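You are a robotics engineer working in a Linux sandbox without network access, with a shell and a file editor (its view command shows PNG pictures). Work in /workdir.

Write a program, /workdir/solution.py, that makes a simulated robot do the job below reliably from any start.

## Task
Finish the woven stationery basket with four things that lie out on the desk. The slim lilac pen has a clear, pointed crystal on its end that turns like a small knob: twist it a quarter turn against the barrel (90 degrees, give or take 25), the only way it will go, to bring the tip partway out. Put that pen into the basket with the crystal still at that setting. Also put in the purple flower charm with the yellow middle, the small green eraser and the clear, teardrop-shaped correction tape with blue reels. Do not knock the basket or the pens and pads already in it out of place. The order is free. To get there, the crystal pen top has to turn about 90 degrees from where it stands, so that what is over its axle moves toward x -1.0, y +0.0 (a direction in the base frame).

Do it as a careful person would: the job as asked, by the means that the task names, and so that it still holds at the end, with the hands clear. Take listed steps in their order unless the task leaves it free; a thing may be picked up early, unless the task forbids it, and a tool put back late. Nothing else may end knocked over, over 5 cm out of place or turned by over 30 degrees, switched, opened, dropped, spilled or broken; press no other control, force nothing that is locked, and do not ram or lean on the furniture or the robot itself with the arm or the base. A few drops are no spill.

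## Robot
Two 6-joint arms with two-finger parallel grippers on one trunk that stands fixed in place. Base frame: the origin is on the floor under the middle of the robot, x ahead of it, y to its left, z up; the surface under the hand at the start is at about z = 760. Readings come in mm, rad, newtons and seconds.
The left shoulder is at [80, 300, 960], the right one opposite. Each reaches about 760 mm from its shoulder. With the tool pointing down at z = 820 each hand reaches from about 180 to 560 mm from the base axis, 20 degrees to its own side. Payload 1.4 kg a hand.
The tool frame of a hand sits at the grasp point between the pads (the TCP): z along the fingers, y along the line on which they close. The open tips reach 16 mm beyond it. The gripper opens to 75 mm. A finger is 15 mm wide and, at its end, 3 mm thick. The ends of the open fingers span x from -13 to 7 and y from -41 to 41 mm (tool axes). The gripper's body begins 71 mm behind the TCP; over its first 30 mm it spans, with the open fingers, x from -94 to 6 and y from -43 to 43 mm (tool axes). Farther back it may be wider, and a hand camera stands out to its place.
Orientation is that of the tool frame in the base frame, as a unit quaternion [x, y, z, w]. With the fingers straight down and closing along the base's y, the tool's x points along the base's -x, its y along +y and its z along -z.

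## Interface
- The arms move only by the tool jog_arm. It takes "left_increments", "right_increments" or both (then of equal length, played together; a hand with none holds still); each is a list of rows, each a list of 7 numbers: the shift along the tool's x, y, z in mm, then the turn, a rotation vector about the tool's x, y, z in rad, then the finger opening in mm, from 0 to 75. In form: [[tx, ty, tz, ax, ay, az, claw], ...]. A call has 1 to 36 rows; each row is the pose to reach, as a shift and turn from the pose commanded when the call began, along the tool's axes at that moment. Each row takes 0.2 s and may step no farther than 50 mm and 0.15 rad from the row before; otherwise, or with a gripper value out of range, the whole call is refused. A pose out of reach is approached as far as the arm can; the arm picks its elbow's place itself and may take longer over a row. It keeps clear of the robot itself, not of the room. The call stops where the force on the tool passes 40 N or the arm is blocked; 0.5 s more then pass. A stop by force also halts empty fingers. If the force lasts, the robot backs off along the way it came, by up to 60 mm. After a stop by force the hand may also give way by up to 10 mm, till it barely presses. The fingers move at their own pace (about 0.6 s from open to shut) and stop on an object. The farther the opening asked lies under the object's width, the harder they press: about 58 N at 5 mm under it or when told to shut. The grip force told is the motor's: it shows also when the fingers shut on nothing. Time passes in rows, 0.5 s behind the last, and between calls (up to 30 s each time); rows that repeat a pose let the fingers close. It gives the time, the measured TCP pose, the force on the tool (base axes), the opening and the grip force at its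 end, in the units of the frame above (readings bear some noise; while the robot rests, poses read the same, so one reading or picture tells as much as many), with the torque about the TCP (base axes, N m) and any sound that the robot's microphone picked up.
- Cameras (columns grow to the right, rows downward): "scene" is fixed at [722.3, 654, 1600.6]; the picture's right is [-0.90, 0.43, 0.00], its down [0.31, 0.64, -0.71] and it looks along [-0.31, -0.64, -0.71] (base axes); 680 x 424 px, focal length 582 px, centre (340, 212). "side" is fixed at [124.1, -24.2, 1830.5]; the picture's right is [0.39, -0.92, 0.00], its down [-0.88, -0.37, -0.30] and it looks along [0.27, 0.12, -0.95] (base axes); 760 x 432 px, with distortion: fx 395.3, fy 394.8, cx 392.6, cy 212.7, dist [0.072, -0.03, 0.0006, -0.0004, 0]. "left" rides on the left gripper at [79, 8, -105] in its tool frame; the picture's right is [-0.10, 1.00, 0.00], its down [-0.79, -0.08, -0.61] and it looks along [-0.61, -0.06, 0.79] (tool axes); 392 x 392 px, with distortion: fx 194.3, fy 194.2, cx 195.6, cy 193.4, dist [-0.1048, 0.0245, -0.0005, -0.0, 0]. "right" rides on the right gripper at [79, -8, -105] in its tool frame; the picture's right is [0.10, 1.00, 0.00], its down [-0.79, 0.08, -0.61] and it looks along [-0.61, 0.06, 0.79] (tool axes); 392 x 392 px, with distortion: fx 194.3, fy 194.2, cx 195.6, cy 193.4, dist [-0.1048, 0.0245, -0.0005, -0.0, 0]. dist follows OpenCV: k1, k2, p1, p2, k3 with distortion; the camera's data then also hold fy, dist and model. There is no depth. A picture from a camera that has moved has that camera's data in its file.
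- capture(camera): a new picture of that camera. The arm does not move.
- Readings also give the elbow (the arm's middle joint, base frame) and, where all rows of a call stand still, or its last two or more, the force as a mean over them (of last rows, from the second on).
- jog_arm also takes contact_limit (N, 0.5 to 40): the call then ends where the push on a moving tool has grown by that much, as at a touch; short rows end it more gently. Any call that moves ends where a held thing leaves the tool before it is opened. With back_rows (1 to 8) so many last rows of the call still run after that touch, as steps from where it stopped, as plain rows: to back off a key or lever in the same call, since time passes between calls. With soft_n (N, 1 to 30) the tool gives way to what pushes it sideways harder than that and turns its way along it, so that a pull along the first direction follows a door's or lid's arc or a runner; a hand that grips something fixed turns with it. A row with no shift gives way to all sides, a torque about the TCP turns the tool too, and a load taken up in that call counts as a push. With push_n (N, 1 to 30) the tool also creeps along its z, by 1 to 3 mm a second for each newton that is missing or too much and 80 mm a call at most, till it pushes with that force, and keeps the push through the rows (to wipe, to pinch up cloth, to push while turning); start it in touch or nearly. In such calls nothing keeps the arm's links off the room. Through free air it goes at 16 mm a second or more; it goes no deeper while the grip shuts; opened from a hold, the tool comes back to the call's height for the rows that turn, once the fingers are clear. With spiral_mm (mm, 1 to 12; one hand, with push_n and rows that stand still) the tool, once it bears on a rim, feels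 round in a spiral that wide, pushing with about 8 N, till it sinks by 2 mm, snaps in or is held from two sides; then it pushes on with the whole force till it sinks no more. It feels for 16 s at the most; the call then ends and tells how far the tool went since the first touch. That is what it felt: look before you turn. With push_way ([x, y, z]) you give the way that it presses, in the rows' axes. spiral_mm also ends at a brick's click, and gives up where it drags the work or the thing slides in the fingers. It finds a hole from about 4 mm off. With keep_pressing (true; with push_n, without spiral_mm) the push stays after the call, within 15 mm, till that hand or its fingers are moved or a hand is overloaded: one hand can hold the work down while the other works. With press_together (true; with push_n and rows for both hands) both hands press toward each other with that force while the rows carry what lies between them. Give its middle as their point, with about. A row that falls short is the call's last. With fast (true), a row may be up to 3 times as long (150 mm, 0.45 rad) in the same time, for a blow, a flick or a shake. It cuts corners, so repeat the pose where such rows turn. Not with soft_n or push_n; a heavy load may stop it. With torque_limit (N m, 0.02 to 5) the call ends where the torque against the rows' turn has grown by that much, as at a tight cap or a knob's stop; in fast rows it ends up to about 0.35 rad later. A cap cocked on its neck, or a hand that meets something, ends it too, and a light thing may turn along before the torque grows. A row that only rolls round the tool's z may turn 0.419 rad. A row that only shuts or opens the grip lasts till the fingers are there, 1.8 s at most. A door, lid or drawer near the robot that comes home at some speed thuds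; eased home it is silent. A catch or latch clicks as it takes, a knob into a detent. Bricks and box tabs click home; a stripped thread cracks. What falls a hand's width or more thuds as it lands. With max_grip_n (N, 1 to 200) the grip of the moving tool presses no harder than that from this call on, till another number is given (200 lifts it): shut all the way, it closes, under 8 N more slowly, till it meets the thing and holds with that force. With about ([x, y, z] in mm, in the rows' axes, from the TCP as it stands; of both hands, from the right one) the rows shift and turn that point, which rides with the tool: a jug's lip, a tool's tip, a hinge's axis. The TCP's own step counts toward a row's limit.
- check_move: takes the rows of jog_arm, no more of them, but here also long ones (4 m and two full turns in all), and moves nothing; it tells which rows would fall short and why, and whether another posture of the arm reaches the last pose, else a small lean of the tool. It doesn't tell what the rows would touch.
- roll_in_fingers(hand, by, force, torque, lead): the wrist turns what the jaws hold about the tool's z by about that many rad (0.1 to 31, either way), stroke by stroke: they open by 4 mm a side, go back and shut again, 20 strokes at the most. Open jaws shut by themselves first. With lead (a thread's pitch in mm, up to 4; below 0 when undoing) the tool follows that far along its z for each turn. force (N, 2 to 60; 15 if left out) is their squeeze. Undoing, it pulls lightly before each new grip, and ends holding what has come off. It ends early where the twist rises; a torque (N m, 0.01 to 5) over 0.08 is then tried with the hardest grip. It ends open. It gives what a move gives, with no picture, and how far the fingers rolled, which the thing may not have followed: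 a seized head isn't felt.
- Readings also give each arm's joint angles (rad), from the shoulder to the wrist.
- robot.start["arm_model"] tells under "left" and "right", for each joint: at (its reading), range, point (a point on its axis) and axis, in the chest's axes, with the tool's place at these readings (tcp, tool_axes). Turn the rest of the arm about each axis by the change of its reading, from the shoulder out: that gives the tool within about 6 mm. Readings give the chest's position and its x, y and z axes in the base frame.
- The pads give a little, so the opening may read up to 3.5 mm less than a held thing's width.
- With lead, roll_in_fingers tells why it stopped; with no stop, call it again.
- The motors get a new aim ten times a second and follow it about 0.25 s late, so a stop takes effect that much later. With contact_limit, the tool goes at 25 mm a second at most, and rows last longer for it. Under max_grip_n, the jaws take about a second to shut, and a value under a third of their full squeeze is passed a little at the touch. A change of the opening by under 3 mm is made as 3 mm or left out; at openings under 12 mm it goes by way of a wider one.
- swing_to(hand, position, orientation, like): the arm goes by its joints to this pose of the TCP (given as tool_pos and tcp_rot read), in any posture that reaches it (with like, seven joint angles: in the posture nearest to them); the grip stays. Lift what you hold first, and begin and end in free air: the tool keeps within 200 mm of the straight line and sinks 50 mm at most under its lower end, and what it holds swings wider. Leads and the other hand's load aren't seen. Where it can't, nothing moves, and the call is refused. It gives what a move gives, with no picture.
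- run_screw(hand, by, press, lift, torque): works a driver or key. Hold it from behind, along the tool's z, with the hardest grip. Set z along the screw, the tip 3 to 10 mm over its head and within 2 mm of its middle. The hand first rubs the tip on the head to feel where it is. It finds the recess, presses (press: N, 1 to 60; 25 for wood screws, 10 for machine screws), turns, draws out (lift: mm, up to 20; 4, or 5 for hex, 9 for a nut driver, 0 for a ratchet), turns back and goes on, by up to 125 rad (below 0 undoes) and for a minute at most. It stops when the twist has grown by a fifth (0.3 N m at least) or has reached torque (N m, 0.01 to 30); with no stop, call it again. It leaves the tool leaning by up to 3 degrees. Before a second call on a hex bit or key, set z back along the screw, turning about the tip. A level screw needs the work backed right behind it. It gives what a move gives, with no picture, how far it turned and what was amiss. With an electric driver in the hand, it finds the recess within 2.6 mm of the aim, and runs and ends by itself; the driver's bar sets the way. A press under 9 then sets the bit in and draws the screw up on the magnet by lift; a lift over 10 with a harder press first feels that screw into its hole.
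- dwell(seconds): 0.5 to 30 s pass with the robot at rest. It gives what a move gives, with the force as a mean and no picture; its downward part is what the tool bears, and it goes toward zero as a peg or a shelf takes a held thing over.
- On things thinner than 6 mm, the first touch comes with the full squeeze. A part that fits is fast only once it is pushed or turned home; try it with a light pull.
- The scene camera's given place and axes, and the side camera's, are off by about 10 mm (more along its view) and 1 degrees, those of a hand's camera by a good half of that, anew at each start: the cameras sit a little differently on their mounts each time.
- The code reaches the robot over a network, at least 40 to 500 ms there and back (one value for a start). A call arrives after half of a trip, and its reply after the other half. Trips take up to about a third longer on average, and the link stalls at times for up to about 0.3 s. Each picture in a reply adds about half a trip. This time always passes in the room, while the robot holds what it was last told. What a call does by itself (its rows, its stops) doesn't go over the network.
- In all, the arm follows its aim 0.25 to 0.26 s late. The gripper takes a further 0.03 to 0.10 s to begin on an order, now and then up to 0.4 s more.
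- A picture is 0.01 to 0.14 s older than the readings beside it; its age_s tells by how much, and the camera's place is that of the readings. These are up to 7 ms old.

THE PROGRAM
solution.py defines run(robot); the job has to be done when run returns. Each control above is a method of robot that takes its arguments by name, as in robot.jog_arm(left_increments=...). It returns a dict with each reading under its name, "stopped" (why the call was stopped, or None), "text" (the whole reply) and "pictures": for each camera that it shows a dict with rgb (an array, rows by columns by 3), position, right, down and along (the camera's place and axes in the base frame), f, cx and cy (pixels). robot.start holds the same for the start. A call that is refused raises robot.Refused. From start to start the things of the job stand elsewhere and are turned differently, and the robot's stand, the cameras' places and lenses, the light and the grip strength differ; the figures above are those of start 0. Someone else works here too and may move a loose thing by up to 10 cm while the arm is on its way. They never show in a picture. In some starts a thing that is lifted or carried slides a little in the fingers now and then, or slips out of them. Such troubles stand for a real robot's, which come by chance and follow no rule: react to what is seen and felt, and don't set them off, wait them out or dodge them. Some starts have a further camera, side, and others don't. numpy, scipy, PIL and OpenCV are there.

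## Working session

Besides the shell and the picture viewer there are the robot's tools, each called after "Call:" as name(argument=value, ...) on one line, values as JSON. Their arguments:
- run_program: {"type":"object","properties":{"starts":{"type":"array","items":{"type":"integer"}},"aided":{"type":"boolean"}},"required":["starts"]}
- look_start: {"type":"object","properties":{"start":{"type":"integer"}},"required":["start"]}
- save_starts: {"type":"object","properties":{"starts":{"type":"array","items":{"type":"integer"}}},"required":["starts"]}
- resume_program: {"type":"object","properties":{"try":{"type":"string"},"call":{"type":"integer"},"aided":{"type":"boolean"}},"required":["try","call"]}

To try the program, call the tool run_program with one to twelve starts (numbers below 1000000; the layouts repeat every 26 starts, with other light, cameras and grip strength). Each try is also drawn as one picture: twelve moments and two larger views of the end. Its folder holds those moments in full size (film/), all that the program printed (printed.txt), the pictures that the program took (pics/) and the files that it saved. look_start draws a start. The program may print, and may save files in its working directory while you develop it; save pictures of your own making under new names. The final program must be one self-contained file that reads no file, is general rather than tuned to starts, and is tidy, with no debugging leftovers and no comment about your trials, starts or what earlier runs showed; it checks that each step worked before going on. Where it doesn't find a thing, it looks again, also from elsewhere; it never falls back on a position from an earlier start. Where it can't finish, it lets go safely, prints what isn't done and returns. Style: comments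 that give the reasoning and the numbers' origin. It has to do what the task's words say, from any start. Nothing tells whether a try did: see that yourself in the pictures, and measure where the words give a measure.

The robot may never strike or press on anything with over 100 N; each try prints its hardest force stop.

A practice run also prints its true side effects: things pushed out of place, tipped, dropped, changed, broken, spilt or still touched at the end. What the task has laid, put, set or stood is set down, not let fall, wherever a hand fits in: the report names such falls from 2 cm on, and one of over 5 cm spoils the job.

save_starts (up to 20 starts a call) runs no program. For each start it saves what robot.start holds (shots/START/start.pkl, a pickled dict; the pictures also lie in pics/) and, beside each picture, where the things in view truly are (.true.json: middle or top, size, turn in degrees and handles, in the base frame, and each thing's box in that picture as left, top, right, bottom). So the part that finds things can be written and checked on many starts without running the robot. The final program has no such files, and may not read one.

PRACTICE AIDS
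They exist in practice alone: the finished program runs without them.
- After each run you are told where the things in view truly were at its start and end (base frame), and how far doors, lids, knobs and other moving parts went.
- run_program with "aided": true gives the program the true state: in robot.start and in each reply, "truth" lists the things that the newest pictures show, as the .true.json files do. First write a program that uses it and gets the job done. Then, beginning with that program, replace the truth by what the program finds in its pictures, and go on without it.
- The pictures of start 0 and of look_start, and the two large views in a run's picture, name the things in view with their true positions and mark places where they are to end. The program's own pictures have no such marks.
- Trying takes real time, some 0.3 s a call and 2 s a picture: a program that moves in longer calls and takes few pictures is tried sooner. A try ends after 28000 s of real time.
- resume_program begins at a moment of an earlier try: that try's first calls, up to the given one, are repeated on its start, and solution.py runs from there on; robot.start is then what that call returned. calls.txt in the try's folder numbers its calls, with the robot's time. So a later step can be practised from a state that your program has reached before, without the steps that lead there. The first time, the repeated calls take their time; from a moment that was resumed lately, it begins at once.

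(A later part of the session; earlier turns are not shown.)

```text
truly, at the start (base frame, mm): lilac crystal pen middle [280.0, -123.0, 764.0], turned 0.0 degrees; crystal pen top middle [281.0, -211.0, 766.0], turned to 0.0 degrees (shut 0.0, open 180.0); woven basket middle [633.0, -55.0, 809.0], turned -90.0 degrees; flower charm middle [395.0, 95.0, 766.0], turned 104.0 degrees; marbled eraser middle [386.0, 221.0, 765.0], turned 83.0 degrees; correction tape middle [247.0, -274.0, 766.0], turned -96.0 degrees; order pad middle [535.0, 290.0, 764.0], turned -86.0 degrees; correction tape takeup reel middle [249.0, -274.0, 765.0], turned to -0.0 degrees (shut 0.0, open 360.0); cream note card middle [490.0, 440.0, 761.0], turned -90.0 degrees; correction tape supply reel middle [230.0, -272.0, 765.0], turned to -0.0 degrees (shut 0.0, open 360.0); long marker cap middle [521.0, -118.0, 775.0], turned 83.0 degrees; floral pocket mirror middle [491.0, 105.0, 765.0], turned -130.0 degrees; green note card middle [590.0, 440.0, 761.0], turned -90.0 degrees; white pencil middle [575.0, -113.0, 774.0], turned 83.0 degrees; empty tape core middle [650.0, -350.0, 767.0], turned -90.0 degrees; black twin marker middle [586.0, -126.0, 775.0], turned 83.0 degrees
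truly, at the end (base frame, mm): lilac crystal pen middle [585.0, -48.0, 787.0], turned 7.0 degrees; crystal pen top middle [597.0, -134.0, 785.0], turned to 90.8 degrees (shut 0.0, open 180.0); woven basket middle [633.0, -55.0, 809.0], turned -90.0 degrees; flower charm middle [619.0, -47.0, 781.0], turned -153.0 degrees; marbled eraser middle [610.0, -21.0, 782.0], turned 157.0 degrees; correction tape middle [649.0, -23.0, 780.0], turned -165.0 degrees; cream note card middle [490.0, 440.0, 761.0], turned -90.0 degrees; order pad middle [535.0, 290.0, 764.0], turned -86.0 degrees; paper flower middle [540.0, 535.0, 760.0], turned -80.0 degrees; green note card middle [590.0, 440.0, 761.0], turned -90.0 degrees; ink pad lid middle [484.0, 630.0, 775.0], turned to -0.0 degrees (shut 0.0, open 178.0); ink pad middle [484.0, 630.0, 767.0], turned -90.0 degrees; empty tape core middle [650.0, -350.0, 767.0], turned -90.0 degrees; long marker cap middle [521.0, -118.0, 775.0], turned 83.0 degrees; floral pocket mirror middle [492.0, 104.0, 765.0], turned -129.0 degrees; label maker power key middle [687.0, -492.0, 801.0], slid to -0.0 (shut 0.0, open 2.0)
truly, parts that move: crystal pen top turns from 0 (shut) to 180 (open) degrees: 0 at the start, 0 to 90.8 on the way, 90.8 at the end; correction tape takeup reel turns from 0 (shut) to 360 (open) degrees: -0 at the start, -0 to -0 on the way, -0 at the end; correction tape supply reel turns from 0 (shut) to 360 (open) degrees: -0 at the start, -0 to 0.5 on the way, 0.5 at the end; ink pad lid turns from 0 (shut) to 178 (open) degrees: -0 at the start, -0 to -0 on the way, -0 at the end; blue pocket notebook cover turns from 0 (shut) to 175 (open) degrees: -0 at the start, -0 to -0 on the way, -0 at the end; grey floral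 bag clip lever turns from 0 (shut) to 20 (open) degrees: -0 at the start, -0 to -0 on the way, -0 at the end; lemon print bag clip lever turns from 0 (shut) to 20 (open) degrees: -0 at the start, -0 to -0 on the way, -0 at the end; biscuit clip lever turns from 0 (shut) to 16 (open) degrees: -0 at the start, -0 to -0 on the way, -0 at the end
Trouble: stopped in row 6 (right hand): the held thing left the tool; the commanded pose is now the measured one.
Trouble: the charm is not where it was seen.
Trouble: the charm is not where it was seen.
Trouble: there is no room above the grasp.

start 144: the program ran to its end; ended at 445 s after 266 calls; force stops 0; side effects: none; picture: runs/039_start144/film.png
truly, at the start (base frame, mm): lilac crystal pen middle [330.0, -73.0, 764.0], turned 0.0 degrees; crystal pen top middle [331.0, -161.0, 766.0], turned to 0.0 degrees (shut 0.0, open 180.0); woven basket middle [683.0, -5.0, 809.0], turned -90.0 degrees; flower charm middle [431.0, 167.0, 766.0], turned -95.0 degrees; marbled eraser middle [389.0, 295.0, 765.0], turned -87.0 degrees; correction tape middle [406.0, -169.0, 766.0], turned -79.0 degrees; correction tape supply reel middle [389.0, -173.0, 765.0], turned to -0.0 degrees (shut 0.0, open 360.0); correction tape takeup reel middle [408.0, -169.0, 765.0], turned to -0.0 degrees (shut 0.0, open 360.0); order pad middle [585.0, 340.0, 764.0], turned -86.0 degrees; floral pocket mirror middle [541.0, 155.0, 765.0], turned -130.0 degrees; cream note card middle [540.0, 490.0, 761.0], turned -90.0 degrees; long marker cap middle [571.0, -68.0, 775.0], turned 83.0 degrees; grey floral bag clip lever middle [570.0, 68.0, 781.0], turned to -0.0 degrees (shut 0.0, open 20.0); grey floral bag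 clip middle [572.0, 70.0, 775.0], turned -55.0 degrees; empty tape core middle [700.0, -300.0, 767.0], turned -90.0 degrees; green note card middle [640.0, 490.0, 761.0], turned -90.0 degrees
truly, at the end (base frame, mm): lilac crystal pen middle [663.0, -99.0, 796.0], turned -3.0 degrees; crystal pen top middle [666.0, -12.0, 790.0], turned to 94.0 degrees (shut 0.0, open 180.0); woven basket middle [683.0, -5.0, 809.0], turned -90.0 degrees; flower charm middle [661.0, -50.0, 781.0], turned -60.0 degrees; marbled eraser middle [680.0, 13.0, 782.0], turned -25.0 degrees; correction tape middle [703.0, 1.0, 780.0], turned 44.0 degrees; cream note card middle [540.0, 490.0, 761.0], turned -90.0 degrees; order pad middle [585.0, 340.0, 764.0], turned -86.0 degrees; floral pocket mirror middle [541.0, 155.0, 765.0], turned -130.0 degrees; paper flower middle [590.0, 585.0, 760.0], turned -80.0 degrees; green note card middle [640.0, 490.0, 761.0], turned -90.0 degrees; ink pad lid middle [534.0, 680.0, 775.0], turned to -0.0 degrees (shut 0.0, open 178.0); ink pad middle [534.0, 680.0, 767.0], turned -90.0 degrees; blue card offcut middle [610.0, -620.0, 760.0], turned -28.0 degrees; empty tape core middle [700.0, -300.0, 767.0], turned -90.0 degrees; label maker power key middle [737.0, -442.0, 801.0], slid to -0.0 (shut 0.0, open 2.0)
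truly, parts that move: crystal pen top turns from 0 (shut) to 180 (open) degrees: 0 at the start, 0 to 94 on the way, 94 at the end; correction tape supply reel turns from 0 (shut) to 360 (open) degrees: -0 at the start, -0 to 0.3 on the way, 0.3 at the end; correction tape takeup reel turns from 0 (shut) to 360 (open) degrees: -0 at the start, -0 to -0 on the way, 0 at the end; grey floral bag clip lever turns from 0 (shut) to 20 (open) degrees: -0 at the start, -0 to -0 on the way, -0 at the end; ink pad lid turns from 0 (shut) to 178 (open) degrees: -0 at the start, -0 to -0 on the way, -0 at the end; lemon print bag clip lever turns from 0 (shut) to 20 (open) degrees: -0 at the start, -0 to -0 on the way, -0 at the end; biscuit clip lever turns from 0 (shut) to 16 (open) degrees: -0 at the start, -0 to -0 on the way, -0 at the end; tie-dye memo pad cover turns from 0 (shut) to 190 (open) degrees: -0 at the start, -0 to -0 on the way, -0 at the end

start 145: the program ran to its end; ended at 439 s after 264 calls; force stops 0; side effects: none; picture: runs/039_start145/film.png
truly, at the start (base frame, mm): lilac crystal pen middle [330.0, -73.0, 764.0], turned 0.0 degrees; crystal pen top middle [331.0, -161.0, 766.0], turned to 0.0 degrees (shut 0.0, open 180.0); woven basket middle [683.0, -5.0, 809.0], turned -90.0 degrees; flower charm middle [413.0, 207.0, 766.0], turned -103.0 degrees; marbled eraser middle [272.0, 175.0, 765.0], turned 77.0 degrees; correction tape middle [307.0, -290.0, 766.0], turned -144.0 degrees; correction tape takeup reel middle [308.0, -292.0, 765.0], turned to -0.0 degrees (shut 0.0, open 360.0); correction tape supply reel middle [297.0, -277.0, 765.0], turned to -0.0 degrees (shut 0.0, open 360.0); order pad middle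 [585.0, 340.0, 764.0], turned -86.0 degrees; floral pocket mirror middle [541.0, 155.0, 765.0], turned -130.0 degrees; cream note card middle [540.0, 490.0, 761.0], turned -90.0 degrees; long marker cap middle [571.0, -68.0, 775.0], turned 83.0 degrees; grey floral bag clip lever middle [570.0, 68.0, 781.0], turned to -0.0 degrees (shut 0.0, open 20.0); grey floral bag clip middle [572.0, 70.0, 775.0], turned -55.0 degrees; empty tape core middle [700.0, -300.0, 767.0], turned -90.0 degrees; green note card middle [640.0, 490.0, 761.0], turned -90.0 degrees
truly, at the end (base frame, mm): lilac crystal pen middle [681.0, -108.0, 782.0], turned -7.0 degrees; crystal pen top middle [683.0, -21.0, 791.0], turned to 93.5 degrees (shut 0.0, open 180.0); woven basket middle [683.0, -5.0, 809.0], turned -90.0 degrees; flower charm middle [658.0, -45.0, 782.0], turned -21.0 degrees; marbled eraser middle [644.0, -23.0, 792.0], turned 152.0 degrees; correction tape middle [701.0, 0.0, 785.0], turned -158.0 degrees; cream note card middle [540.0, 490.0, 761.0], turned -90.0 degrees; order pad middle [585.0, 340.0, 764.0], turned -86.0 degrees; floral pocket mirror middle [541.0, 155.0, 765.0], turned -130.0 degrees; green note card middle [640.0, 490.0, 761.0], turned -90.0 degrees; blue card offcut middle [610.0, -620.0, 760.0], turned -28.0 degrees; empty tape core middle [700.0, -300.0, 767.0], turned -90.0 degrees; label maker power key middle [737.0, -442.0, 801.0], slid to -0.0 (shut 0.0, open 2.0); grey floral bag clip lever middle [569.0, 68.0, 781.0], turned to -0.0 degrees (shut 0.0, open 20.0); grey floral bag clip middle [571.0, 70.0, 775.0], turned -55.0 degrees; label maker print key middle [737.0, -498.0, 801.0], slid to -0.0 (shut 0.0, open 2.0)
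truly, parts that move: crystal pen top turns from 0 (shut) to 180 (open) degrees: 0 at the start, 0 to 93.5 on the way, 93.5 at the end; correction tape takeup reel turns from 0 (shut) to 360 (open) degrees: -0 at the start, -0 to -0 on the way, -0 at the end; correction tape supply reel turns from 0 (shut) to 360 (open) degrees: -0 at the start, -0 to -0 on the way, -0 at the end; grey floral bag clip lever turns from 0 (shut) to 20 (open) degrees: -0 at the start, -0 to -0 on the way, -0 at the end; ink pad lid turns from 0 (shut) to 178 (open) degrees: -0 at the start, -0 to -0 on the way, -0 at the end; lemon print bag clip lever turns from 0 (shut) to 20 (open) degrees: -0 at the start, -0 to -0 on the way, -0 at the end; label maker power key slides from 0 (shut) to 2 (open) mm: -0 at the start, -0 to -0 on the way, -0 at the end; biscuit clip lever turns from 0 (shut) to 16 (open) degrees: -0 at the start, -0 to -0 on the way, -0 at the end

start 146: the program ran to its end; ended at 484 s after 276 calls; force stops 0; side effects: none; picture: runs/039_start146/film.png
truly, at the start (base frame, mm): lilac crystal pen middle [380.0, -73.0, 764.0], turned 0.0 degrees; crystal pen top middle [381.0, -161.0, 766.0], turned to 0.0 degrees (shut 0.0, open 180.0); woven basket middle [733.0, -5.0, 809.0], turned -90.0 degrees; flower charm middle [426.0, 71.0, 766.0], turned 110.0 degrees; marbled eraser middle [329.0, 275.0, 765.0], turned -114.0 degrees; correction tape middle [431.0, -158.0, 766.0], turned 31.0 degrees; correction tape supply reel middle [439.0, -172.0, 765.0], turned to 0.0 degrees (shut 0.0, open 360.0); correction tape takeup reel middle [430.0, -156.0, 765.0], turned to 0.0 degrees (shut 0.0, open 360.0); floral pocket mirror middle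 [591.0, 155.0, 765.0], turned -130.0 degrees; order pad middle [635.0, 340.0, 764.0], turned -86.0 degrees; cream note card middle [590.0, 490.0, 761.0], turned -90.0 degrees; long marker cap middle [621.0, -68.0, 775.0], turned 83.0 degrees; grey floral bag clip lever middle [620.0, 68.0, 781.0], turned to -0.0 degrees (shut 0.0, open 20.0); grey floral bag clip middle [622.0, 70.0, 775.0], turned -55.0 degrees; lemon print bag clip lever middle [627.0, 32.0, 781.0], turned to -0.0 degrees (shut 0.0, open 20.0); pink flower magnet middle [688.0, 98.0, 783.0], turned -90.0 degrees
truly, at the end (base frame, mm): lilac crystal pen middle [659.0, -46.0, 777.0], turned 72.0 degrees; crystal pen top middle [740.0, -80.0, 786.0], turned to 89.9 degrees (shut 0.0, open 180.0); woven basket middle [733.0, -5.0, 809.0], turned -90.0 degrees; flower charm middle [738.0, -41.0, 782.0], turned 177.0 degrees; marbled eraser middle [708.0, -7.0, 785.0], turned -40.0 degrees; correction tape middle [714.0, -50.0, 788.0], turned -116.0 degrees; cream note card middle [590.0, 490.0, 761.0], turned -90.0 degrees; order pad middle [635.0, 340.0, 764.0], turned -86.0 degrees; floral pocket mirror middle [591.0, 155.0, 765.0], turned -130.0 degrees; paper flower middle [640.0, 585.0, 760.0], turned -80.0 degrees; green note card middle [690.0, 490.0, 761.0], turned -90.0 degrees; ink pad lid middle [584.0, 680.0, 775.0], turned to -0.0 degrees (shut 0.0, open 178.0); ink pad middle [584.0, 680.0, 767.0], turned -90.0 degrees; blue card offcut middle [660.0, -620.0, 760.0], turned -28.0 degrees
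truly, parts that move: crystal pen top turns from 0 (shut) to 180 (open) degrees: 0 at the start, 0 to 89.9 on the way, 89.9 at the end; correction tape supply reel turns from 0 (shut) to 360 (open) degrees: 0 at the start, 0 to 0 on the way, -0 at the end; correction tape takeup reel turns from 0 (shut) to 360 (open) degrees: 0 at the start, 0 to 0 on the way, -0 at the end; grey floral bag clip lever turns from 0 (shut) to 20 (open) degrees: -0 at the start, -0 to -0 on the way, -0 at the end; lemon print bag clip lever turns from 0 (shut) to 20 (open) degrees: -0 at the start, -0 to -0 on the way, -0 at the end; ink pad lid turns from 0 (shut) to 178 (open) degrees: -0 at the start, -0 to -0 on the way, -0 at the end; tie-dye memo pad cover turns from 0 (shut) to 190 (open) degrees: -0 at the start, -0 to -0 on the way, -0 at the end

start 147: the program ran to its end; ended at 483 s after 255 calls; force stops 0; side effects: none; picture: runs/039_start147/film.png
truly, at the start (base frame, mm): lilac crystal pen middle [380.0, -123.0, 764.0], turned 0.0 degrees; crystal pen top middle [381.0, -211.0, 766.0], turned to 0.0 degrees (shut 0.0, open 180.0); woven basket middle [733.0, -55.0, 809.0], turned -90.0 degrees; flower charm middle [355.0, 181.0, 766.0], turned -50.0 degrees; marbled eraser middle [502.0, 289.0, 765.0], turned -82.0 degrees; correction tape middle [531.0, -329.0, 766.0], turned 94.0 degrees; correction tape takeup reel middle [529.0, -329.0, 765.0], turned to -0.0 degrees (shut 0.0, open 360.0); correction tape supply reel middle [548.0, -328.0, 765.0], turned to -0.0 degrees (shut 0.0, open 360.0); order pad middle [635.0, 290.0, 764.0], turned -86.0 degrees; cream note card middle [590.0, 440.0, 761.0], turned -90.0 degrees; floral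 pocket mirror middle [591.0, 105.0, 765.0], turned -130.0 degrees; long marker cap middle [621.0, -118.0, 775.0], turned 83.0 degrees; green note card middle [690.0, 440.0, 761.0], turned -90.0 degrees; white pencil middle [675.0, -113.0, 774.0], turned 83.0 degrees; paper flower middle [640.0, 535.0, 760.0], turned -80.0 degrees; black twin marker middle [686.0, -126.0, 775.0], turned 83.0 degrees
truly, at the end (base frame, mm): lilac crystal pen middle [663.0, -101.0, 785.0], turned 37.0 degrees; crystal pen top middle [715.0, -171.0, 783.0], turned to 95.0 degrees (shut 0.0, open 180.0); woven basket middle [733.0, -55.0, 809.0], turned -90.0 degrees; flower charm middle [713.0, -95.0, 782.0], turned -21.0 degrees; marbled eraser middle [724.0, -56.0, 782.0], turned -15.0 degrees; correction tape middle [764.0, -58.0, 783.0], turned -147.0 degrees; cream note card middle [590.0, 440.0, 761.0], turned -90.0 degrees; order pad middle [635.0, 290.0, 764.0], turned -86.0 degrees; paper flower middle [640.0, 535.0, 760.0], turned -80.0 degrees; ink pad lid middle [584.0, 630.0, 775.0], turned to -0.0 degrees (shut 0.0, open 178.0); ink pad middle [584.0, 630.0, 767.0], turned -90.0 degrees; green note card middle [690.0, 440.0, 761.0], turned -90.0 degrees; floral pocket mirror middle [591.0, 105.0, 765.0], turned -130.0 degrees; long marker cap middle [621.0, -120.0, 775.0], turned 83.0 degrees; top left drawer cabinet drawer middle [438.0, 550.0, 537.0], slid to 0.0 (shut 0.0, open 315.0)
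truly, parts that move: crystal pen top turns from 0 (shut) to 180 (open) degrees: 0 at the start, 0 to 95 on the way, 95 at the end; correction tape takeup reel turns from 0 (shut) to 360 (open) degrees: -0 at the start, -0 to -0 on the way, -0 at the end; correction tape supply reel turns from 0 (shut) to 360 (open) degrees: -0 at the start, -0 to -0 on the way, -0 at the end; ink pad lid turns from 0 (shut) to 178 (open) degrees: -0 at the start, -0 to -0 on the way, -0 at the end; grey floral bag clip lever turns from 0 (shut) to 20 (open) degrees: -0 at the start, -0 to -0 on the way, -0 at the end; lemon print bag clip lever turns from 0 (shut) to 20 (open) degrees: -0 at the start, -0 to -0 on the way, -0 at the end; top left drawer cabinet drawer slides from 0 (shut) to 315 (open) mm: 0 at the start, 0 to 0 on the way, 0 at the end; tie-dye memo pad cover turns from 0 (shut) to 190 (open) degrees: -0 at the start, -0 to -0 on the way, -0 at the end

start 148: the program ran to its end; ended at 534 s after 322 calls; force stops 0; side effects: none; picture: runs/039_start148/film.png
truly, at the start (base frame, mm): lilac crystal pen middle [330.0, -23.0, 764.0], turned 0.0 degrees; crystal pen top middle [331.0, -111.0, 766.0], turned to 0.0 degrees (shut 0.0, open 180.0); woven basket middle [683.0, 45.0, 809.0], turned -90.0 degrees; flower charm middle [321.0, 352.0, 766.0], turned -52.0 degrees; marbled eraser middle [263.0, 235.0, 765.0], turned -118.0 degrees; correction tape middle [265.0, -267.0, 766.0], turned 66.0 degrees; correction tape supply reel middle [281.0, -274.0, 765.0], turned to -0.0 degrees (shut 0.0, open 360.0); correction tape takeup reel middle [264.0, -266.0, 765.0], turned to -0.0 degrees (shut 0.0, open 360.0); floral pocket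 mirror middle [541.0, 205.0, 765.0], turned -130.0 degrees; order pad middle [585.0, 390.0, 764.0], turned -86.0 degrees; grey floral bag clip lever middle [570.0, 118.0, 781.0], turned to -0.0 degrees (shut 0.0, open 20.0); grey floral bag clip middle [572.0, 120.0, 775.0], turned -55.0 degrees; cream note card middle [540.0, 540.0, 761.0], turned -90.0 degrees; lemon print bag clip lever middle [577.0, 82.0, 781.0], turned to -0.0 degrees (shut 0.0, open 20.0); pink flower magnet middle [638.0, 148.0, 783.0], turned -90.0 degrees; lemon print bag clip middle [580.0, 83.0, 775.0], turned -69.0 degrees
truly, at the end (base frame, mm): lilac crystal pen middle [653.0, 11.0, 787.0], turned -36.0 degrees; crystal pen top middle [705.0, 82.0, 784.0], turned to 89.7 degrees (shut 0.0, open 180.0); woven basket middle [683.0, 45.0, 809.0], turned -90.0 degrees; flower charm middle [672.0, 65.0, 776.0], turned 34.0 degrees; marbled eraser middle [651.0, 41.0, 787.0], turned -14.0 degrees; correction tape middle [682.0, -12.0, 783.0], turned -132.0 degrees; order pad middle [585.0, 390.0, 764.0], turned -86.0 degrees; cream note card middle [540.0, 540.0, 761.0], turned -90.0 degrees; floral pocket mirror middle [541.0, 205.0, 765.0], turned -130.0 degrees; blue card offcut middle [610.0, -570.0, 760.0], turned -28.0 degrees; green note card middle [640.0, 540.0, 761.0], turned -90.0 degrees; paper flower middle [590.0, 635.0, 760.0], turned -80.0 degrees; grey floral bag clip lever middle [569.0, 118.0, 781.0], turned to -0.0 degrees (shut 0.0, open 20.0); box lid middle [570.0, -710.0, 857.0], turned -90.0 degrees; grey floral bag clip middle [571.0, 120.0, 775.0], turned -55.0 degrees; gift box middle [570.0, -710.0, 808.0], turned -90.0 degrees
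truly, parts that move: crystal pen top turns from 0 (shut) to 180 (open) degrees: 0 at the start, 0 to 89.7 on the way, 89.7 at the end; correction tape supply reel turns from 0 (shut) to 360 (open) degrees: -0 at the start, -0 to -0 on the way, 0 at the end; correction tape takeup reel turns from 0 (shut) to 360 (open) degrees: -0 at the start, -0 to -0 on the way, 0 at the end; grey floral bag clip lever turns from 0 (shut) to 20 (open) degrees: -0 at the start, -0 to -0 on the way, -0 at the end; lemon print bag clip lever turns from 0 (shut) to 20 (open) degrees: -0 at the start, -0 to -0 on the way, -0 at the end; label maker power key slides from 0 (shut) to 2 (open) mm: -0 at the start, -0 to -0 on the way, -0 at the end; biscuit clip lever turns from 0 (shut) to 16 (open) degrees: -0 at the start, -0 to -0 on the way, -0 at the end; ink pad lid turns from 0 (shut) to 178 (open) degrees: -0 at the start, -0 to -0 on the way, -0 at the end

start 149: the program ran to its end; ended at 456 s after 278 calls; force stops 0; side effects: none; picture: runs/039_start149/film.png
truly, at the start (base frame, mm): lilac crystal pen middle [330.0, -73.0, 764.0], turned 0.0 degrees; crystal pen top middle [331.0, -161.0, 766.0], turned to 0.0 degrees (shut 0.0, open 180.0); woven basket middle [683.0, -5.0, 809.0], turned -90.0 degrees; flower charm middle [271.0, 204.0, 766.0], turned 175.0 degrees; marbled eraser middle [314.0, 143.0, 765.0], turned 94.0 degrees; correction tape middle [477.0, -384.0, 766.0], turned 143.0 degrees; correction tape supply reel middle [487.0, -370.0, 765.0], turned to -0.0 degrees (shut 0.0, open 360.0); correction tape takeup reel middle [476.0, -385.0, 765.0], turned to -0.0 degrees (shut 0.0, open 360.0); order pad middle [585.0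, 340.0, 764.0], turned -86.0 degrees; floral pocket mirror middle [541.0, 155.0, 765.0], turned -130.0 degrees; cream note card middle [540.0, 490.0, 761.0], turned -90.0 degrees; long marker cap middle [571.0, -68.0, 775.0], turned 83.0 degrees; grey floral bag clip lever middle [570.0, 68.0, 781.0], turned to -0.0 degrees (shut 0.0, open 20.0); grey floral bag clip middle [572.0, 70.0, 775.0], turned -55.0 degrees; empty tape core middle [700.0, -300.0, 767.0], turned -90.0 degrees; green note card middle [640.0, 490.0, 761.0], turned -90.0 degrees
truly, at the end (base frame, mm): lilac crystal pen middle [688.0, -93.0, 784.0], turned 3.0 degrees; crystal pen top middle [683.0, -6.0, 787.0], turned to 94.8 degrees (shut 0.0, open 180.0); woven basket middle [683.0, -5.0, 809.0], turned -90.0 degrees; flower charm middle [659.0, -43.0, 784.0], turned -116.0 degrees; marbled eraser middle [652.0, -2.0, 783.0], turned 161.0 degrees; correction tape middle [700.0, 14.0, 783.0], turned -169.0 degrees; cream note card middle [540.0, 490.0, 761.0], turned -90.0 degrees; order pad middle [585.0, 340.0, 764.0], turned -86.0 degrees; paper flower middle [590.0, 585.0, 760.0], turned -80.0 degrees; green note card middle [640.0, 490.0, 761.0], turned -90.0 degrees; floral pocket mirror middle [541.0, 155.0, 765.0], turned -130.0 degrees; ink pad lid middle [534.0, 680.0, 775.0], turned to -0.0 degrees (shut 0.0, open 178.0); ink pad middle [534.0, 680.0, 767.0], turned -90.0 degrees; empty tape core middle [700.0, -300.0, 767.0], turned -90.0 degrees; label maker power key middle [737.0, -442.0, 801.0], slid to -0.0 (shut 0.0, open 2.0); label maker print key middle [737.0, -498.0, 801.0], slid to -0.0 (shut 0.0, open 2.0)
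truly, parts that move: crystal pen top turns from 0 (shut) to 180 (open) degrees: 0 at the start, 0 to 94.8 on the way, 94.8 at the end; correction tape supply reel turns from 0 (shut) to 360 (open) degrees: -0 at the start, -0 to -0 on the way, 0 at the end; correction tape takeup reel turns from 0 (shut) to 360 (open) degrees: -0 at the start, -0 to -0 on the way, 0 at the end; grey floral bag clip lever turns from 0 (shut) to 20 (open) degrees: -0 at the start, -0 to -0 on the way, -0 at the end; ink pad lid turns from 0 (shut) to 178 (open) degrees: -0 at the start, -0 to -0 on the way, -0 at the end; lemon print bag clip lever turns from 0 (shut) to 20 (open) degrees: -0 at the start, -0 to -0 on the way, -0 at the end; biscuit clip lever turns from 0 (shut) to 16 (open) degrees: -0 at the start, -0 to -0 on the way, -0 at the end; label maker power key slides from 0 (shut) to 2 (open) mm: -0 at the start, -0 to -0 on the way, -0 at the end

start 150: the program ran to its end; ended at 539 s after 273 calls; force stops 0; side effects: marbled eraser was let fall 2 cm into its place; picture: runs/039_start150/film.png
truly, at the start (base frame, mm): lilac crystal pen middle [330.0, -123.0, 764.0], turned 0.0 degrees; crystal pen top middle [331.0, -211.0, 766.0], turned to 0.0 degrees (shut 0.0, open 180.0); woven basket middle [683.0, -55.0, 809.0], turned -90.0 degrees; flower charm middle [338.0, 153.0, 766.0], turned 9.0 degrees; marbled eraser middle [439.0, 116.0, 765.0], turned 167.0 degrees; correction tape middle [382.0, -496.0, 766.0], turned 139.0 degrees; correction tape supply reel middle [393.0, -483.0, 765.0], turned to -0.0 degrees (shut 0.0, open 360.0); order pad middle [585.0, 290.0, 764.0], turned -86.0 degrees; correction tape takeup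 reel middle [381.0, -497.0, 765.0], turned to -0.0 degrees (shut 0.0, open 360.0); cream note card middle [540.0, 440.0, 761.0], turned -90.0 degrees; floral pocket mirror middle [541.0, 105.0, 765.0], turned -130.0 degrees; long marker cap middle [571.0, -118.0, 775.0], turned 83.0 degrees; green note card middle [640.0, 440.0, 761.0], turned -90.0 degrees; white pencil middle [625.0, -113.0, 774.0], turned 83.0 degrees; black twin marker middle [636.0, -126.0, 775.0], turned 83.0 degrees; flower sticky note pad middle [684.0, -188.0, 772.0], turned -90.0 degrees
truly, at the end (base frame, mm): lilac crystal pen middle [695.0, -120.0, 787.0], turned -166.0 degrees; crystal pen top middle [693.0, -33.0, 801.0], turned to 92.8 degrees (shut 0.0, open 180.0); woven basket middle [683.0, -55.0, 809.0], turned -90.0 degrees; flower charm middle [698.0, -52.0, 785.0], turned -105.0 degrees; marbled eraser middle [670.0, -92.0, 783.0], turned -48.0 degrees; correction tape middle [658.0, -41.0, 782.0], turned 6.0 degrees; cream note card middle [540.0, 440.0, 761.0], turned -90.0 degrees; order pad middle [585.0, 290.0, 764.0], turned -86.0 degrees; paper flower middle [590.0, 535.0, 760.0], turned -80.0 degrees; ink pad lid middle [534.0, 630.0, 775.0], turned to -0.0 degrees (shut 0.0, open 178.0); ink pad middle [534.0, 630.0, 767.0], turned -90.0 degrees; green note card middle [640.0, 440.0, 761.0], turned -90.0 degrees; floral pocket mirror middle [541.0, 105.0, 765.0], turned -130.0 degrees; long marker cap middle [571.0, -118.0, 775.0], turned 84.0 degrees; empty tape core middle [700.0, -350.0, 767.0], turned -90.0 degrees; blue card offcut middle [610.0, -670.0, 760.0], turned -28.0 degrees
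truly, parts that move: crystal pen top turns from 0 (shut) to 180 (open) degrees: 0 at the start, 0 to 92.8 on the way, 92.8 at the end; correction tape supply reel turns from 0 (shut) to 360 (open) degrees: -0 at the start, -0 to -0 on the way, 0 at the end; correction tape takeup reel turns from 0 (shut) to 360 (open) degrees: -0 at the start, -0 to -0 on the way, -0 at the end; ink pad lid turns from 0 (shut) to 178 (open) degrees: -0 at the start, -0 to -0 on the way, -0 at the end; grey floral bag clip lever turns from 0 (shut) to 20 (open) degrees: -0 at the start, -0 to -0 on the way, -0 at the end; blue pocket notebook cover turns from 0 (shut) to 175 (open) degrees: -0 at the start, -0 to -0 on the way, -0 at the end; lemon print bag clip lever turns from 0 (shut) to 20 (open) degrees: -0 at the start, -0 to -0 on the way, -0 at the end; biscuit clip lever turns from 0 (shut) to 16 (open) degrees: -0 at the start, -0 to -0 on the way, -0 at the end

start 151: the program ran to its end; ended at 448 s after 255 calls; force stops 0; side effects: none; picture: runs/039_start151/film.png
truly, at the start (base frame, mm): lilac crystal pen middle [280.0, -123.0, 764.0], turned 0.0 degrees; crystal pen top middle [281.0, -211.0, 766.0], turned to 0.0 degrees (shut 0.0, open 180.0); woven basket middle [633.0, -55.0, 809.0], turned -90.0 degrees; flower charm middle [250.0, 112.0, 766.0], turned 2.0 degrees; marbled eraser middle [378.0, 151.0, 765.0], turned -13.0 degrees; correction tape middle [387.0, -287.0, 766.0], turned -146.0 degrees; correction tape takeup reel middle [388.0, -289.0, 765.0], turned to -0.0 degrees (shut 0.0, open 360.0); correction tape supply reel middle [378.0, -273.0, 765.0], turned to -0.0 degrees (shut 0.0, open 360.0); order pad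 middle [535.0, 290.0, 764.0], turned -86.0 degrees; cream note card middle [490.0, 440.0, 761.0], turned -90.0 degrees; long marker cap middle [521.0, -118.0, 775.0], turned 83.0 degrees; floral pocket mirror middle [491.0, 105.0, 765.0], turned -130.0 degrees; green note card middle [590.0, 440.0, 761.0], turned -90.0 degrees; white pencil middle [575.0, -113.0, 774.0], turned 83.0 degrees; black twin marker middle [586.0, -126.0, 775.0], turned 83.0 degrees; flower sticky note pad middle [634.0, -188.0, 772.0], turned -90.0 degrees
truly, at the end (base frame, mm): lilac crystal pen middle [654.0, -43.0, 776.0], turned -171.0 degrees; crystal pen top middle [672.0, -128.0, 784.0], turned to 92.7 degrees (shut 0.0, open 180.0); woven basket middle [633.0, -55.0, 809.0], turned -90.0 degrees; flower charm middle [611.0, -29.0, 776.0], turned -21.0 degrees; marbled eraser middle [574.0, -60.0, 785.0], turned 159.0 degrees; correction tape middle [621.0, -95.0, 787.0], turned -162.0 degrees; order pad middle [535.0, 290.0, 764.0], turned -86.0 degrees; paper flower middle [540.0, 535.0, 760.0], turned -80.0 degrees; green note card middle [590.0, 440.0, 761.0], turned -90.0 degrees; ink pad lid middle [484.0, 630.0, 775.0], turned to -0.0 degrees (shut 0.0, open 178.0); ink pad middle [484.0, 630.0, 767.0], turned -90.0 degrees; empty tape core middle [650.0, -350.0, 767.0], turned -90.0 degrees; long marker cap middle [521.0, -118.0, 775.0], turned 83.0 degrees; floral pocket mirror middle [491.0, 105.0, 765.0], turned -130.0 degrees; label maker power key middle [687.0, -492.0, 801.0], slid to -0.0 (shut 0.0, open 2.0); red ribbon spool middle [698.0, 397.0, 793.0], turned -90.0 degrees
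truly, parts that move: crystal pen top turns from 0 (shut) to 180 (open) degrees: 0 at the start, 0 to 92.7 on the way, 92.7 at the end; correction tape takeup reel turns from 0 (shut) to 360 (open) degrees: -0 at the start, -0 to -0 on the way, 0 at the end; correction tape supply reel turns from 0 (shut) to 360 (open) degrees: -0 at the start, -0 to -0 on the way, 0 at the end; ink pad lid turns from 0 (shut) to 178 (open) degrees: -0 at the start, -0 to -0 on the way, -0 at the end; blue pocket notebook cover turns from 0 (shut) to 175 (open) degrees: -0 at the start, -0 to -0 on the way, -0 at the end; grey floral bag clip lever turns from 0 (shut) to 20 (open) degrees: -0 at the start, -0 to -0 on the way, -0 at the end; lemon print bag clip lever turns from 0 (shut) to 20 (open) degrees: -0 at the start, -0 to -0 on the way, -0 at the end; biscuit clip lever turns from 0 (shut) to 16 (open) degrees: -0 at the start, -0 to -0 on the way, -0 at the end
```

```bash
cd /workdir; cmp solution.py dev/final_v4.py && echo same; wc -l solution.py; ls; ls -d */*143* 2>/dev/null
```

```text
same
977 solution.py
__pycache__
dev
dev_bak1
dev_bak2
dev_bak3
dev_bak4
dev_bak5
pics
runs
shots
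solution.py
start0
view
runs/039_start143
```

```bash
cd /workdir; sed -n 1,330p solution.py
```

```text
"""Put the pen, the charm, the eraser and the correction tape into the basket.

Each thing is found with a hand camera, picked from the desk and set down on
the basket's contents. On the way one hand holds the pen by its barrel while
the other turns the crystal. Units are mm, rad and N, in the base frame.
"""
from collections import namedtuple
from contextlib import suppress
from itertools import product

import cv2
import numpy as np
from scipy import ndimage
from scipy.spatial.transform import Rotation

UP = np.array([0.0, 0.0, 1.0])
DESK = 760.0
TIPS = 16.0  # the fingertips reach this far beyond the TCP

# The basket as measured in pictures: a round wall, pens and pads lying in its
# front half, and tall pads standing at its back.
RIM_RADIUS, RIM_Z = 193.0, 828.0  # where the wall is widest
FOOT_RADIUS = 165.0
CONTENTS_Z = 778.0
# The bag clips, the magnets and the biscuit clip in it are light and easily
# turned: their places from the basket's middle, and how far to keep from them.
TRINKETS = (((-100, 50), 48), ((-47, 95), 55), ((22, -135), 30))

# The pen, in mm from its tip. Only the barrel stays still when the crystal turns.
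PEN_GRIP, BARREL_END, LILAC_END, CRYSTAL_AT, PEN_LENGTH = 42.0, 81.0, 128.0, 150.0, 162.0
PEN_VIEW = 58.0  # with the fingers over this point, the whole pen is in the picture

# width: across the grip. opening: of the fingers around it. squeeze: N.
# ends: how far it reaches along its axis from the grip. ways: how many grips,
# evenly spaced round the vertical, are alike. offset: of the grip along the
# axis, from the point that the hand aims at. lean: the fingers' greatest, in degrees.
Thing = namedtuple("Thing", "width opening squeeze ends ways offset lean")
THINGS = {
    "charm": Thing(45.0, 69.0, 25.0, (-24.0, 24.0), 10, 0.0, 40),
    "tape": Thing(30.0, 56.0, 25.0, (-16.0, 52.0), 2, 0.0, 40),
    "eraser": Thing(25.0, 50.0, 20.0, (-20.0, 20.0), 2, 0.0, 40),
    # The pen goes last, so that nothing set down after it pushes at the crystal.
    # Its thin barrel needs a hard grip to bear the twist.
    "pen": Thing(6.5, 34.0, 60.0, (-PEN_GRIP, PEN_LENGTH - PEN_GRIP), 2, PEN_GRIP - PEN_VIEW, 0),
}

# misfit: the relative error of the patch's size against the thing's.
Sighting = namedtuple("Sighting", "misfit point axis")
CLEAR, LIKELY = 0.2, 0.3  # misfits that end a search, and that are worth a closer look

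# Heights of the fingertips over the desk, for a first look and for aiming. The
# things are 12 mm high at most.
HIGH_HOVER, LOW_HOVER = 85.0, 22.0

# A turn of the shoulder that raises the hand; over the basket by 700 mm to the rad.
LIFT = np.array([0.0, -1.0, 0.0, 0.0, 0.0, 0.0])

QUARTER_TURN = np.pi / 2
TURN_SLACK = np.radians(12)  # half of what the task allows
SLIDE = 25.0  # how far a thing may slide along the leaning fingers when they open
SHUT = 2.0  # a smaller opening means that the fingers are empty
ATTEMPTS = 6


class Trouble(Exception):
    """A step did not work; the hands have to be freed and the step redone."""


# ---------------------------------------------------------------- geometry

def unit(v):
    return v / np.linalg.norm(v, axis=-1, keepdims=True)


def turn(axis, angle):
    return Rotation.from_rotvec(np.multiply.outer(angle, unit(axis))).as_matrix()


def frame(z, x):
    """The tool orientation with its fingers along z and its x nearest to x."""
    x = unit(x - z * np.dot(x, z))
    return np.column_stack([x, np.cross(z, x), z])


def steps(half, step):
    return np.arange(-half, half + step / 2, step)


def hand_points(opening):
    """Points on the outside of a gripper, in its tool frame, from its data and pictures."""
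    finger = [(2, 3, 16), (6, 7, -10), (-20, 7, -10), (6, 16, -31), (-35, 16, -31),
              *((x, 26, -55) for x in (4, -30, -65)), (-94, 24, -65)]
    fingers = [(x, side * (opening / 2 + y), z) for x, y, z in finger for side in (1, -1)]
    body = product((6, -27, -60, -94), (-43, 0, 43), (-71, -86, -101))
    motor = [(-44 + 31 * np.cos(a), 31 * np.sin(a), z)
             for a in np.radians(range(0, 360, 45)) for z in range(-115, -210, -18)]
    camera = product((30, 63, 95), (-24, 24), (-92, -121))
    return np.array([*fingers, *body, *motor, *camera], float)


class Basket:
    """The basket's place, and with it all that the hands have to keep clear of."""

    def __init__(self, middle):
        self.middle = middle
        # Place, radius and height of what stands out over the flat contents.
        self.heaps = [(place, reach, 20) for place, reach in TRINKETS]

    def ground(self, points, give):
        """The height of what lies under each point, with rim and beam set back by `give`."""
        x, y = points[..., 0], points[..., 1]
        dx, dy = x - self.middle[0], y - self.middle[1]
        radius = np.hypot(dx, dy) + give
        # The rim, 840 high at radius 175, is 15 mm thicker here for the arms' errors.
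        height = np.interp(radius, [125, 138, 146, 158, 192, 204, 212, 216],
                           [CONTENTS_Z, 826, 842, 851, 851, 842, 826, DESK])
        # The standing pads: a steep slope behind the middle, earlier on the left.
        pads = 3 * np.maximum(dx - 25, np.minimum(dx + 15, dy - 65))
        height = np.maximum(height, np.where((radius < 240) & (pads > 0), CONTENTS_Z + pads, DESK))
        for place, reach, rise in self.heaps:
            near = np.hypot(dx - place[0], dy - place[1]) < reach
            height = np.maximum(height, np.where(near, CONTENTS_Z + rise, DESK))
        # The robot: the beam, with its front at x = 165, and the shoulders on it.
        height = np.maximum(height, np.interp(x + give, [180, 186], [865, DESK]))
        return np.where(np.hypot(x - 80, np.abs(y) - 300) < 70, 1000, height)

    def clearance(self, p, R, hull, give=0.0):
        """How far the hull could sink from each pose before it meets something."""
        points = p[..., None, :] + hull @ np.swapaxes(R, -1, -2)
        return (points[..., 2] - self.ground(points, give)).min(-1)

    def crowding(self, p, R, hull):
        """How much of the margin round rim and beam the hull takes up in poses on the desk.

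        Misread arms can make a free thing seem 20 mm nearer to them than it
        is, so a pose is only ruled out that far beyond the margin.
        """
        crowding = np.inf
        for give in range(36, -1, -3):
            crowding = np.where(self.clearance(p, R, hull, give) > -3, give, crowding)
        return crowding


# ------------------------------------------------------------------ seeing

class View:
    """A picture with its camera's place, as three tints per pixel.

    The tints are logarithms: purple against green, blue against amber, and
    brightness. Exposure and colour cast then only add constants, which drop
    out when the desk's own tints are taken away.
    """

    def __init__(self, picture, shift=np.zeros(3)):
        self.axes = np.array([picture["right"], picture["down"], picture["along"]])
        self.position = np.array(picture["position"]) + shift @ self.axes
        self.focal = np.array([picture["f"], picture.get("fy", picture["f"])])
        self.centre = np.array([picture["cx"], picture["cy"]]) - 0.5
        self.k1, self.k2 = picture.get("dist", (0.0, 0.0))[:2]
        smooth = cv2.GaussianBlur(picture["rgb"].astype(np.float32), (0, 0), 0.9)
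        r, g, b = cv2.split(np.log(smooth + 6))  # the 6 tames the grain in shadows
        self.tints = np.dstack([(r + b) / 2 - g, b - r, g])

    def sample(self, points):
        """The tints at a 2-D array of points in the room; NaN outside the picture."""
        c = (points - self.position) @ self.axes.T
        n = c[..., :2] / np.maximum(c[..., 2:], 1e-3)
        r2 = np.minimum((n * n).sum(-1, keepdims=True), 4)
        pixels = self.centre + self.focal * n * (1 + self.k1 * r2 + self.k2 * r2 * r2)
        return cv2.remap(self.tints, np.clip(pixels, -9, 9999).astype(np.float32), None,
                         cv2.INTER_LINEAR, borderValue=(np.nan,) * 3)


def best_offset(score, rounds, dimensions):
    """Maximise score(offsets) over ever finer grids, given as (half width, step)."""
    best = np.zeros(3)
    for half, step in rounds:
        axes = [steps(half, step)] * dimensions + [[0.0]] * (3 - dimensions)
        offsets = best + np.array(list(product(*axes)))
        scores = score(offsets[:, None], step)
        best = offsets[scores.argmax()]
    return best, scores.max()


def fit_fingers(view, p, R):
    """How far the camera sits from its stated place, judged by the open fingers.

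    The dark fingers' edges, traced from pictures, are moved until the picture
    is brighter just outside them than just inside. The shift is in the
    camera's own axes.
    """
    z, knots = np.linspace(-36, 12, 25), (-36, -20, 0, 12)
    inner = np.column_stack([np.interp(z, knots, (-37, -29, -16, -3.5)), np.full(25, 37.5), z])
    outer = np.column_stack([np.full(25, 5.5), np.interp(z, knots, (57, 49.7, 43.6, 42)), z])
    edges = p + np.vstack([inner, outer, inner * (1, -1, 1), outer * (1, -1, 1)]) @ R.T
    outward = np.repeat((-1, 1, 1, -1), 25)[:, None] * R[:, 1]

    def contrast(shifts, step):
        gap = (0.7 + 0.7 * step) * outward
        rise = view.sample(edges - shifts + gap) - view.sample(edges - shifts - gap)
        return np.nan_to_num(rise[..., 2]).mean(1)

    shift, _ = best_offset(contrast, ((21, 3), (4, 1), (1, 0.25)), 3)
    return view.axes @ shift


def fit_basket(view):
    """The basket's middle, from the front half of its outline, or None.

    The weave is more amber and brighter than the desk. Seen at a slant, the
    foot of the wall stands out beyond the rim on the near side.
    """
    ahead = np.array([680.0, 0.0, RIM_Z])  # the search covers 270 mm to all sides of this
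    angles = np.radians(np.arange(80, 281, 2))
    outward = np.column_stack([np.cos(angles), np.sin(angles), 0 * angles])
    scale = (view.position[2] - RIM_Z) / (view.position[2] - DESK - 5)

    def outline(offsets, step):
        middles = ahead + offsets
        foot = scale * FOOT_RADIUS + (1 - scale) * ((view.position - middles) * outward).sum(-1)
        radius = np.maximum(RIM_RADIUS, foot)[..., None]
        inside, outside = (view.sample(middles + (radius + gap) * outward)
                           for gap in (-3 - step, 3 + step))
        return np.clip(np.nan_to_num((inside - outside) @ (0, -2.5, 1)), -1, 1).mean(1)

    offset, score = best_offset(outline, ((270, 6), (9, 1.5)), 2)
    return ahead + offset if score > 0.35 else None


def disc(radius):
    return cv2.getStructuringElement(cv2.MORPH_ELLIPSE, (2 * radius + 1,) * 2)


def blobs(mask):
    """Each patch of a 1 mm grid: cells about its middle, middle, axis, length, width."""
    closed = cv2.morphologyEx(mask.astype(np.uint8), cv2.MORPH_CLOSE, disc(3))
    labels, _ = ndimage.label(ndimage.binary_fill_holes(closed))
    for label, box in enumerate(ndimage.find_objects(labels), 1):
        cells = np.argwhere(labels[box] == label) + (box[0].start, box[1].start)
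        if len(cells) > 120:
            middle = cells.mean(0)
            spread, axes = np.linalg.eigh(np.cov(cells.T))
            width, length = np.sqrt(12 * spread + 1)  # of a rectangle with this spread
            yield cells - middle, middle, axes[:, 1], length, width


def misfit(*ratios):
    return np.abs(np.log(ratios)).max()


# The finders take the desk's tints on a 1 mm grid. Their thresholds are half
# of each thing's tint; their sizes are those of its patch in a clear view.

def find_eraser(purple, blue, bright):
    for _, middle, axis, length, width in blobs((purple < -0.3) & (blue > 0.1)):
        yield Sighting(misfit(length / 36, width / 27), middle, axis)


def find_charm(purple, blue, bright):
    for cells, middle, _, length, width in blobs(purple > 0.06):
        # With five petals the fifth moment points along one. A grip across
        # that line has a petal's side under each pad.
        petal = np.angle(((cells @ (1, 1j)) ** 5).sum()) / 5
        axis = np.array([np.cos(petal), np.sin(petal)])
        yield Sighting(misfit(length / 44, width / 42), middle, axis)


def find_pen(purple, blue, bright):
    spots = cv2.blur(bright, (7, 7)) - cv2.blur(bright, (29, 29))
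    for _, middle, axis, length, width in blobs(purple > 0.11):
        # The axis is to point at the crystal, a bright spot 17 mm beyond one end.
        ends = middle + np.outer((1, -1), (length / 2 + 17) * axis)
        ahead, behind = ndimage.map_coordinates(spots, ends.T, order=1)
        axis = axis * np.sign(ahead - behind)
        if abs(ahead - behind) > 0.15:
            # Blur widens so thin a patch, so its width counts for less.
            point = middle + (PEN_VIEW - LILAC_END / 2) * axis
            yield Sighting(misfit(length / 133, (width / 11) ** 0.4), point, axis)


def find_tape(purple, blue, bright):
    # Only narrow patches of blue count; a wide one is a sheen on the desk.
    blue = np.minimum(blue, cv2.morphologyEx(blue, cv2.MORPH_TOPHAT, disc(16)) + 0.05)
    hub, ring = np.pad(disc(4), 6), disc(10) - np.pad(disc(6), 4)
    reels = cv2.filter2D(0.6 * blue - bright, -1, hub / hub.sum() - ring / ring.sum())
    for _, middle, axis, length, width in blobs((blue > 0.3) & (np.abs(purple) < 0.1)):
        # The case is widest, and is gripped, at the cream reel with the blue hub.
        near = np.linalg.norm(np.indices(reels.shape).T - middle, axis=-1).T < 33
        reel = np.unravel_index((reels * near).argmax(), reels.shape)
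        if reels[reel] > 0.22 and blue[near].max() > 0.5:  # white paper reaches 0.4
            # Through the clear case the patch's size varies more than the others'.
            axis = axis * np.sign(axis @ (middle - reel))
            yield Sighting(misfit(length / 48, width / 15) / 2.5, reel, axis)


FINDERS = {"pen": find_pen, "tape": find_tape, "eraser": find_eraser, "charm": find_charm}


def find(view, name, basket, around, half):
    """The best sighting of a thing on the desk within `half` of a place, or None."""
    x, y = np.meshgrid(around[0] + steps(half, 1), around[1] + steps(half, 1), indexing="ij")
    points = np.dstack([x, y, np.full_like(x, DESK + (4 if name == "pen" else 8))])
    tints = view.sample(points)
    # Leave out what lies beyond the desk's edge (480 mm before the basket's
    # middle), what is too far off to make out, and all that is seen through
    # the basket, whose contents come in the same colours.
    desk = np.isfinite(tints[..., 0])
    desk &= np.hypot(x - view.position[0], y - view.position[1]) < 330
    desk &= (basket[0] - 500 < x) & (x < basket[0] - 30) & (np.abs(y - basket[1]) < 600)
    for z in (770, 840, 920):
        share = min((z - DESK) / (view.position[2] - DESK), 1)
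        crossing = points + share * (view.position - points)
        desk &= np.linalg.norm((crossing - basket)[..., :2], axis=-1) > 170
    if not desk.any():
        return None
    dark = desk & (tints[..., 2] <= np.median(tints[desk, 2]))  # the bare wood
    tints = np.where(desk[..., None], tints - np.median(tints[dark], 0), 0)
    sightings = FINDERS[name](*cv2.split(tints.astype(np.float32)))
    best = min(sightings, key=lambda sighting: sighting.misfit, default=None)
    if best is None:
        return None
    return Sighting(best.misfit, np.r_[points[0, 0, :2] + best.point, DESK], np.r_[best.axis, 0])


def find_shafts(view, near, axis):
    """The end and the direction of each strip that may be a held pen's lilac shaft.

    The end is expected at `near`, the shaft running up to it along `axis`.
    Both are found on the sheet through that line that faces the camera.
    """
```

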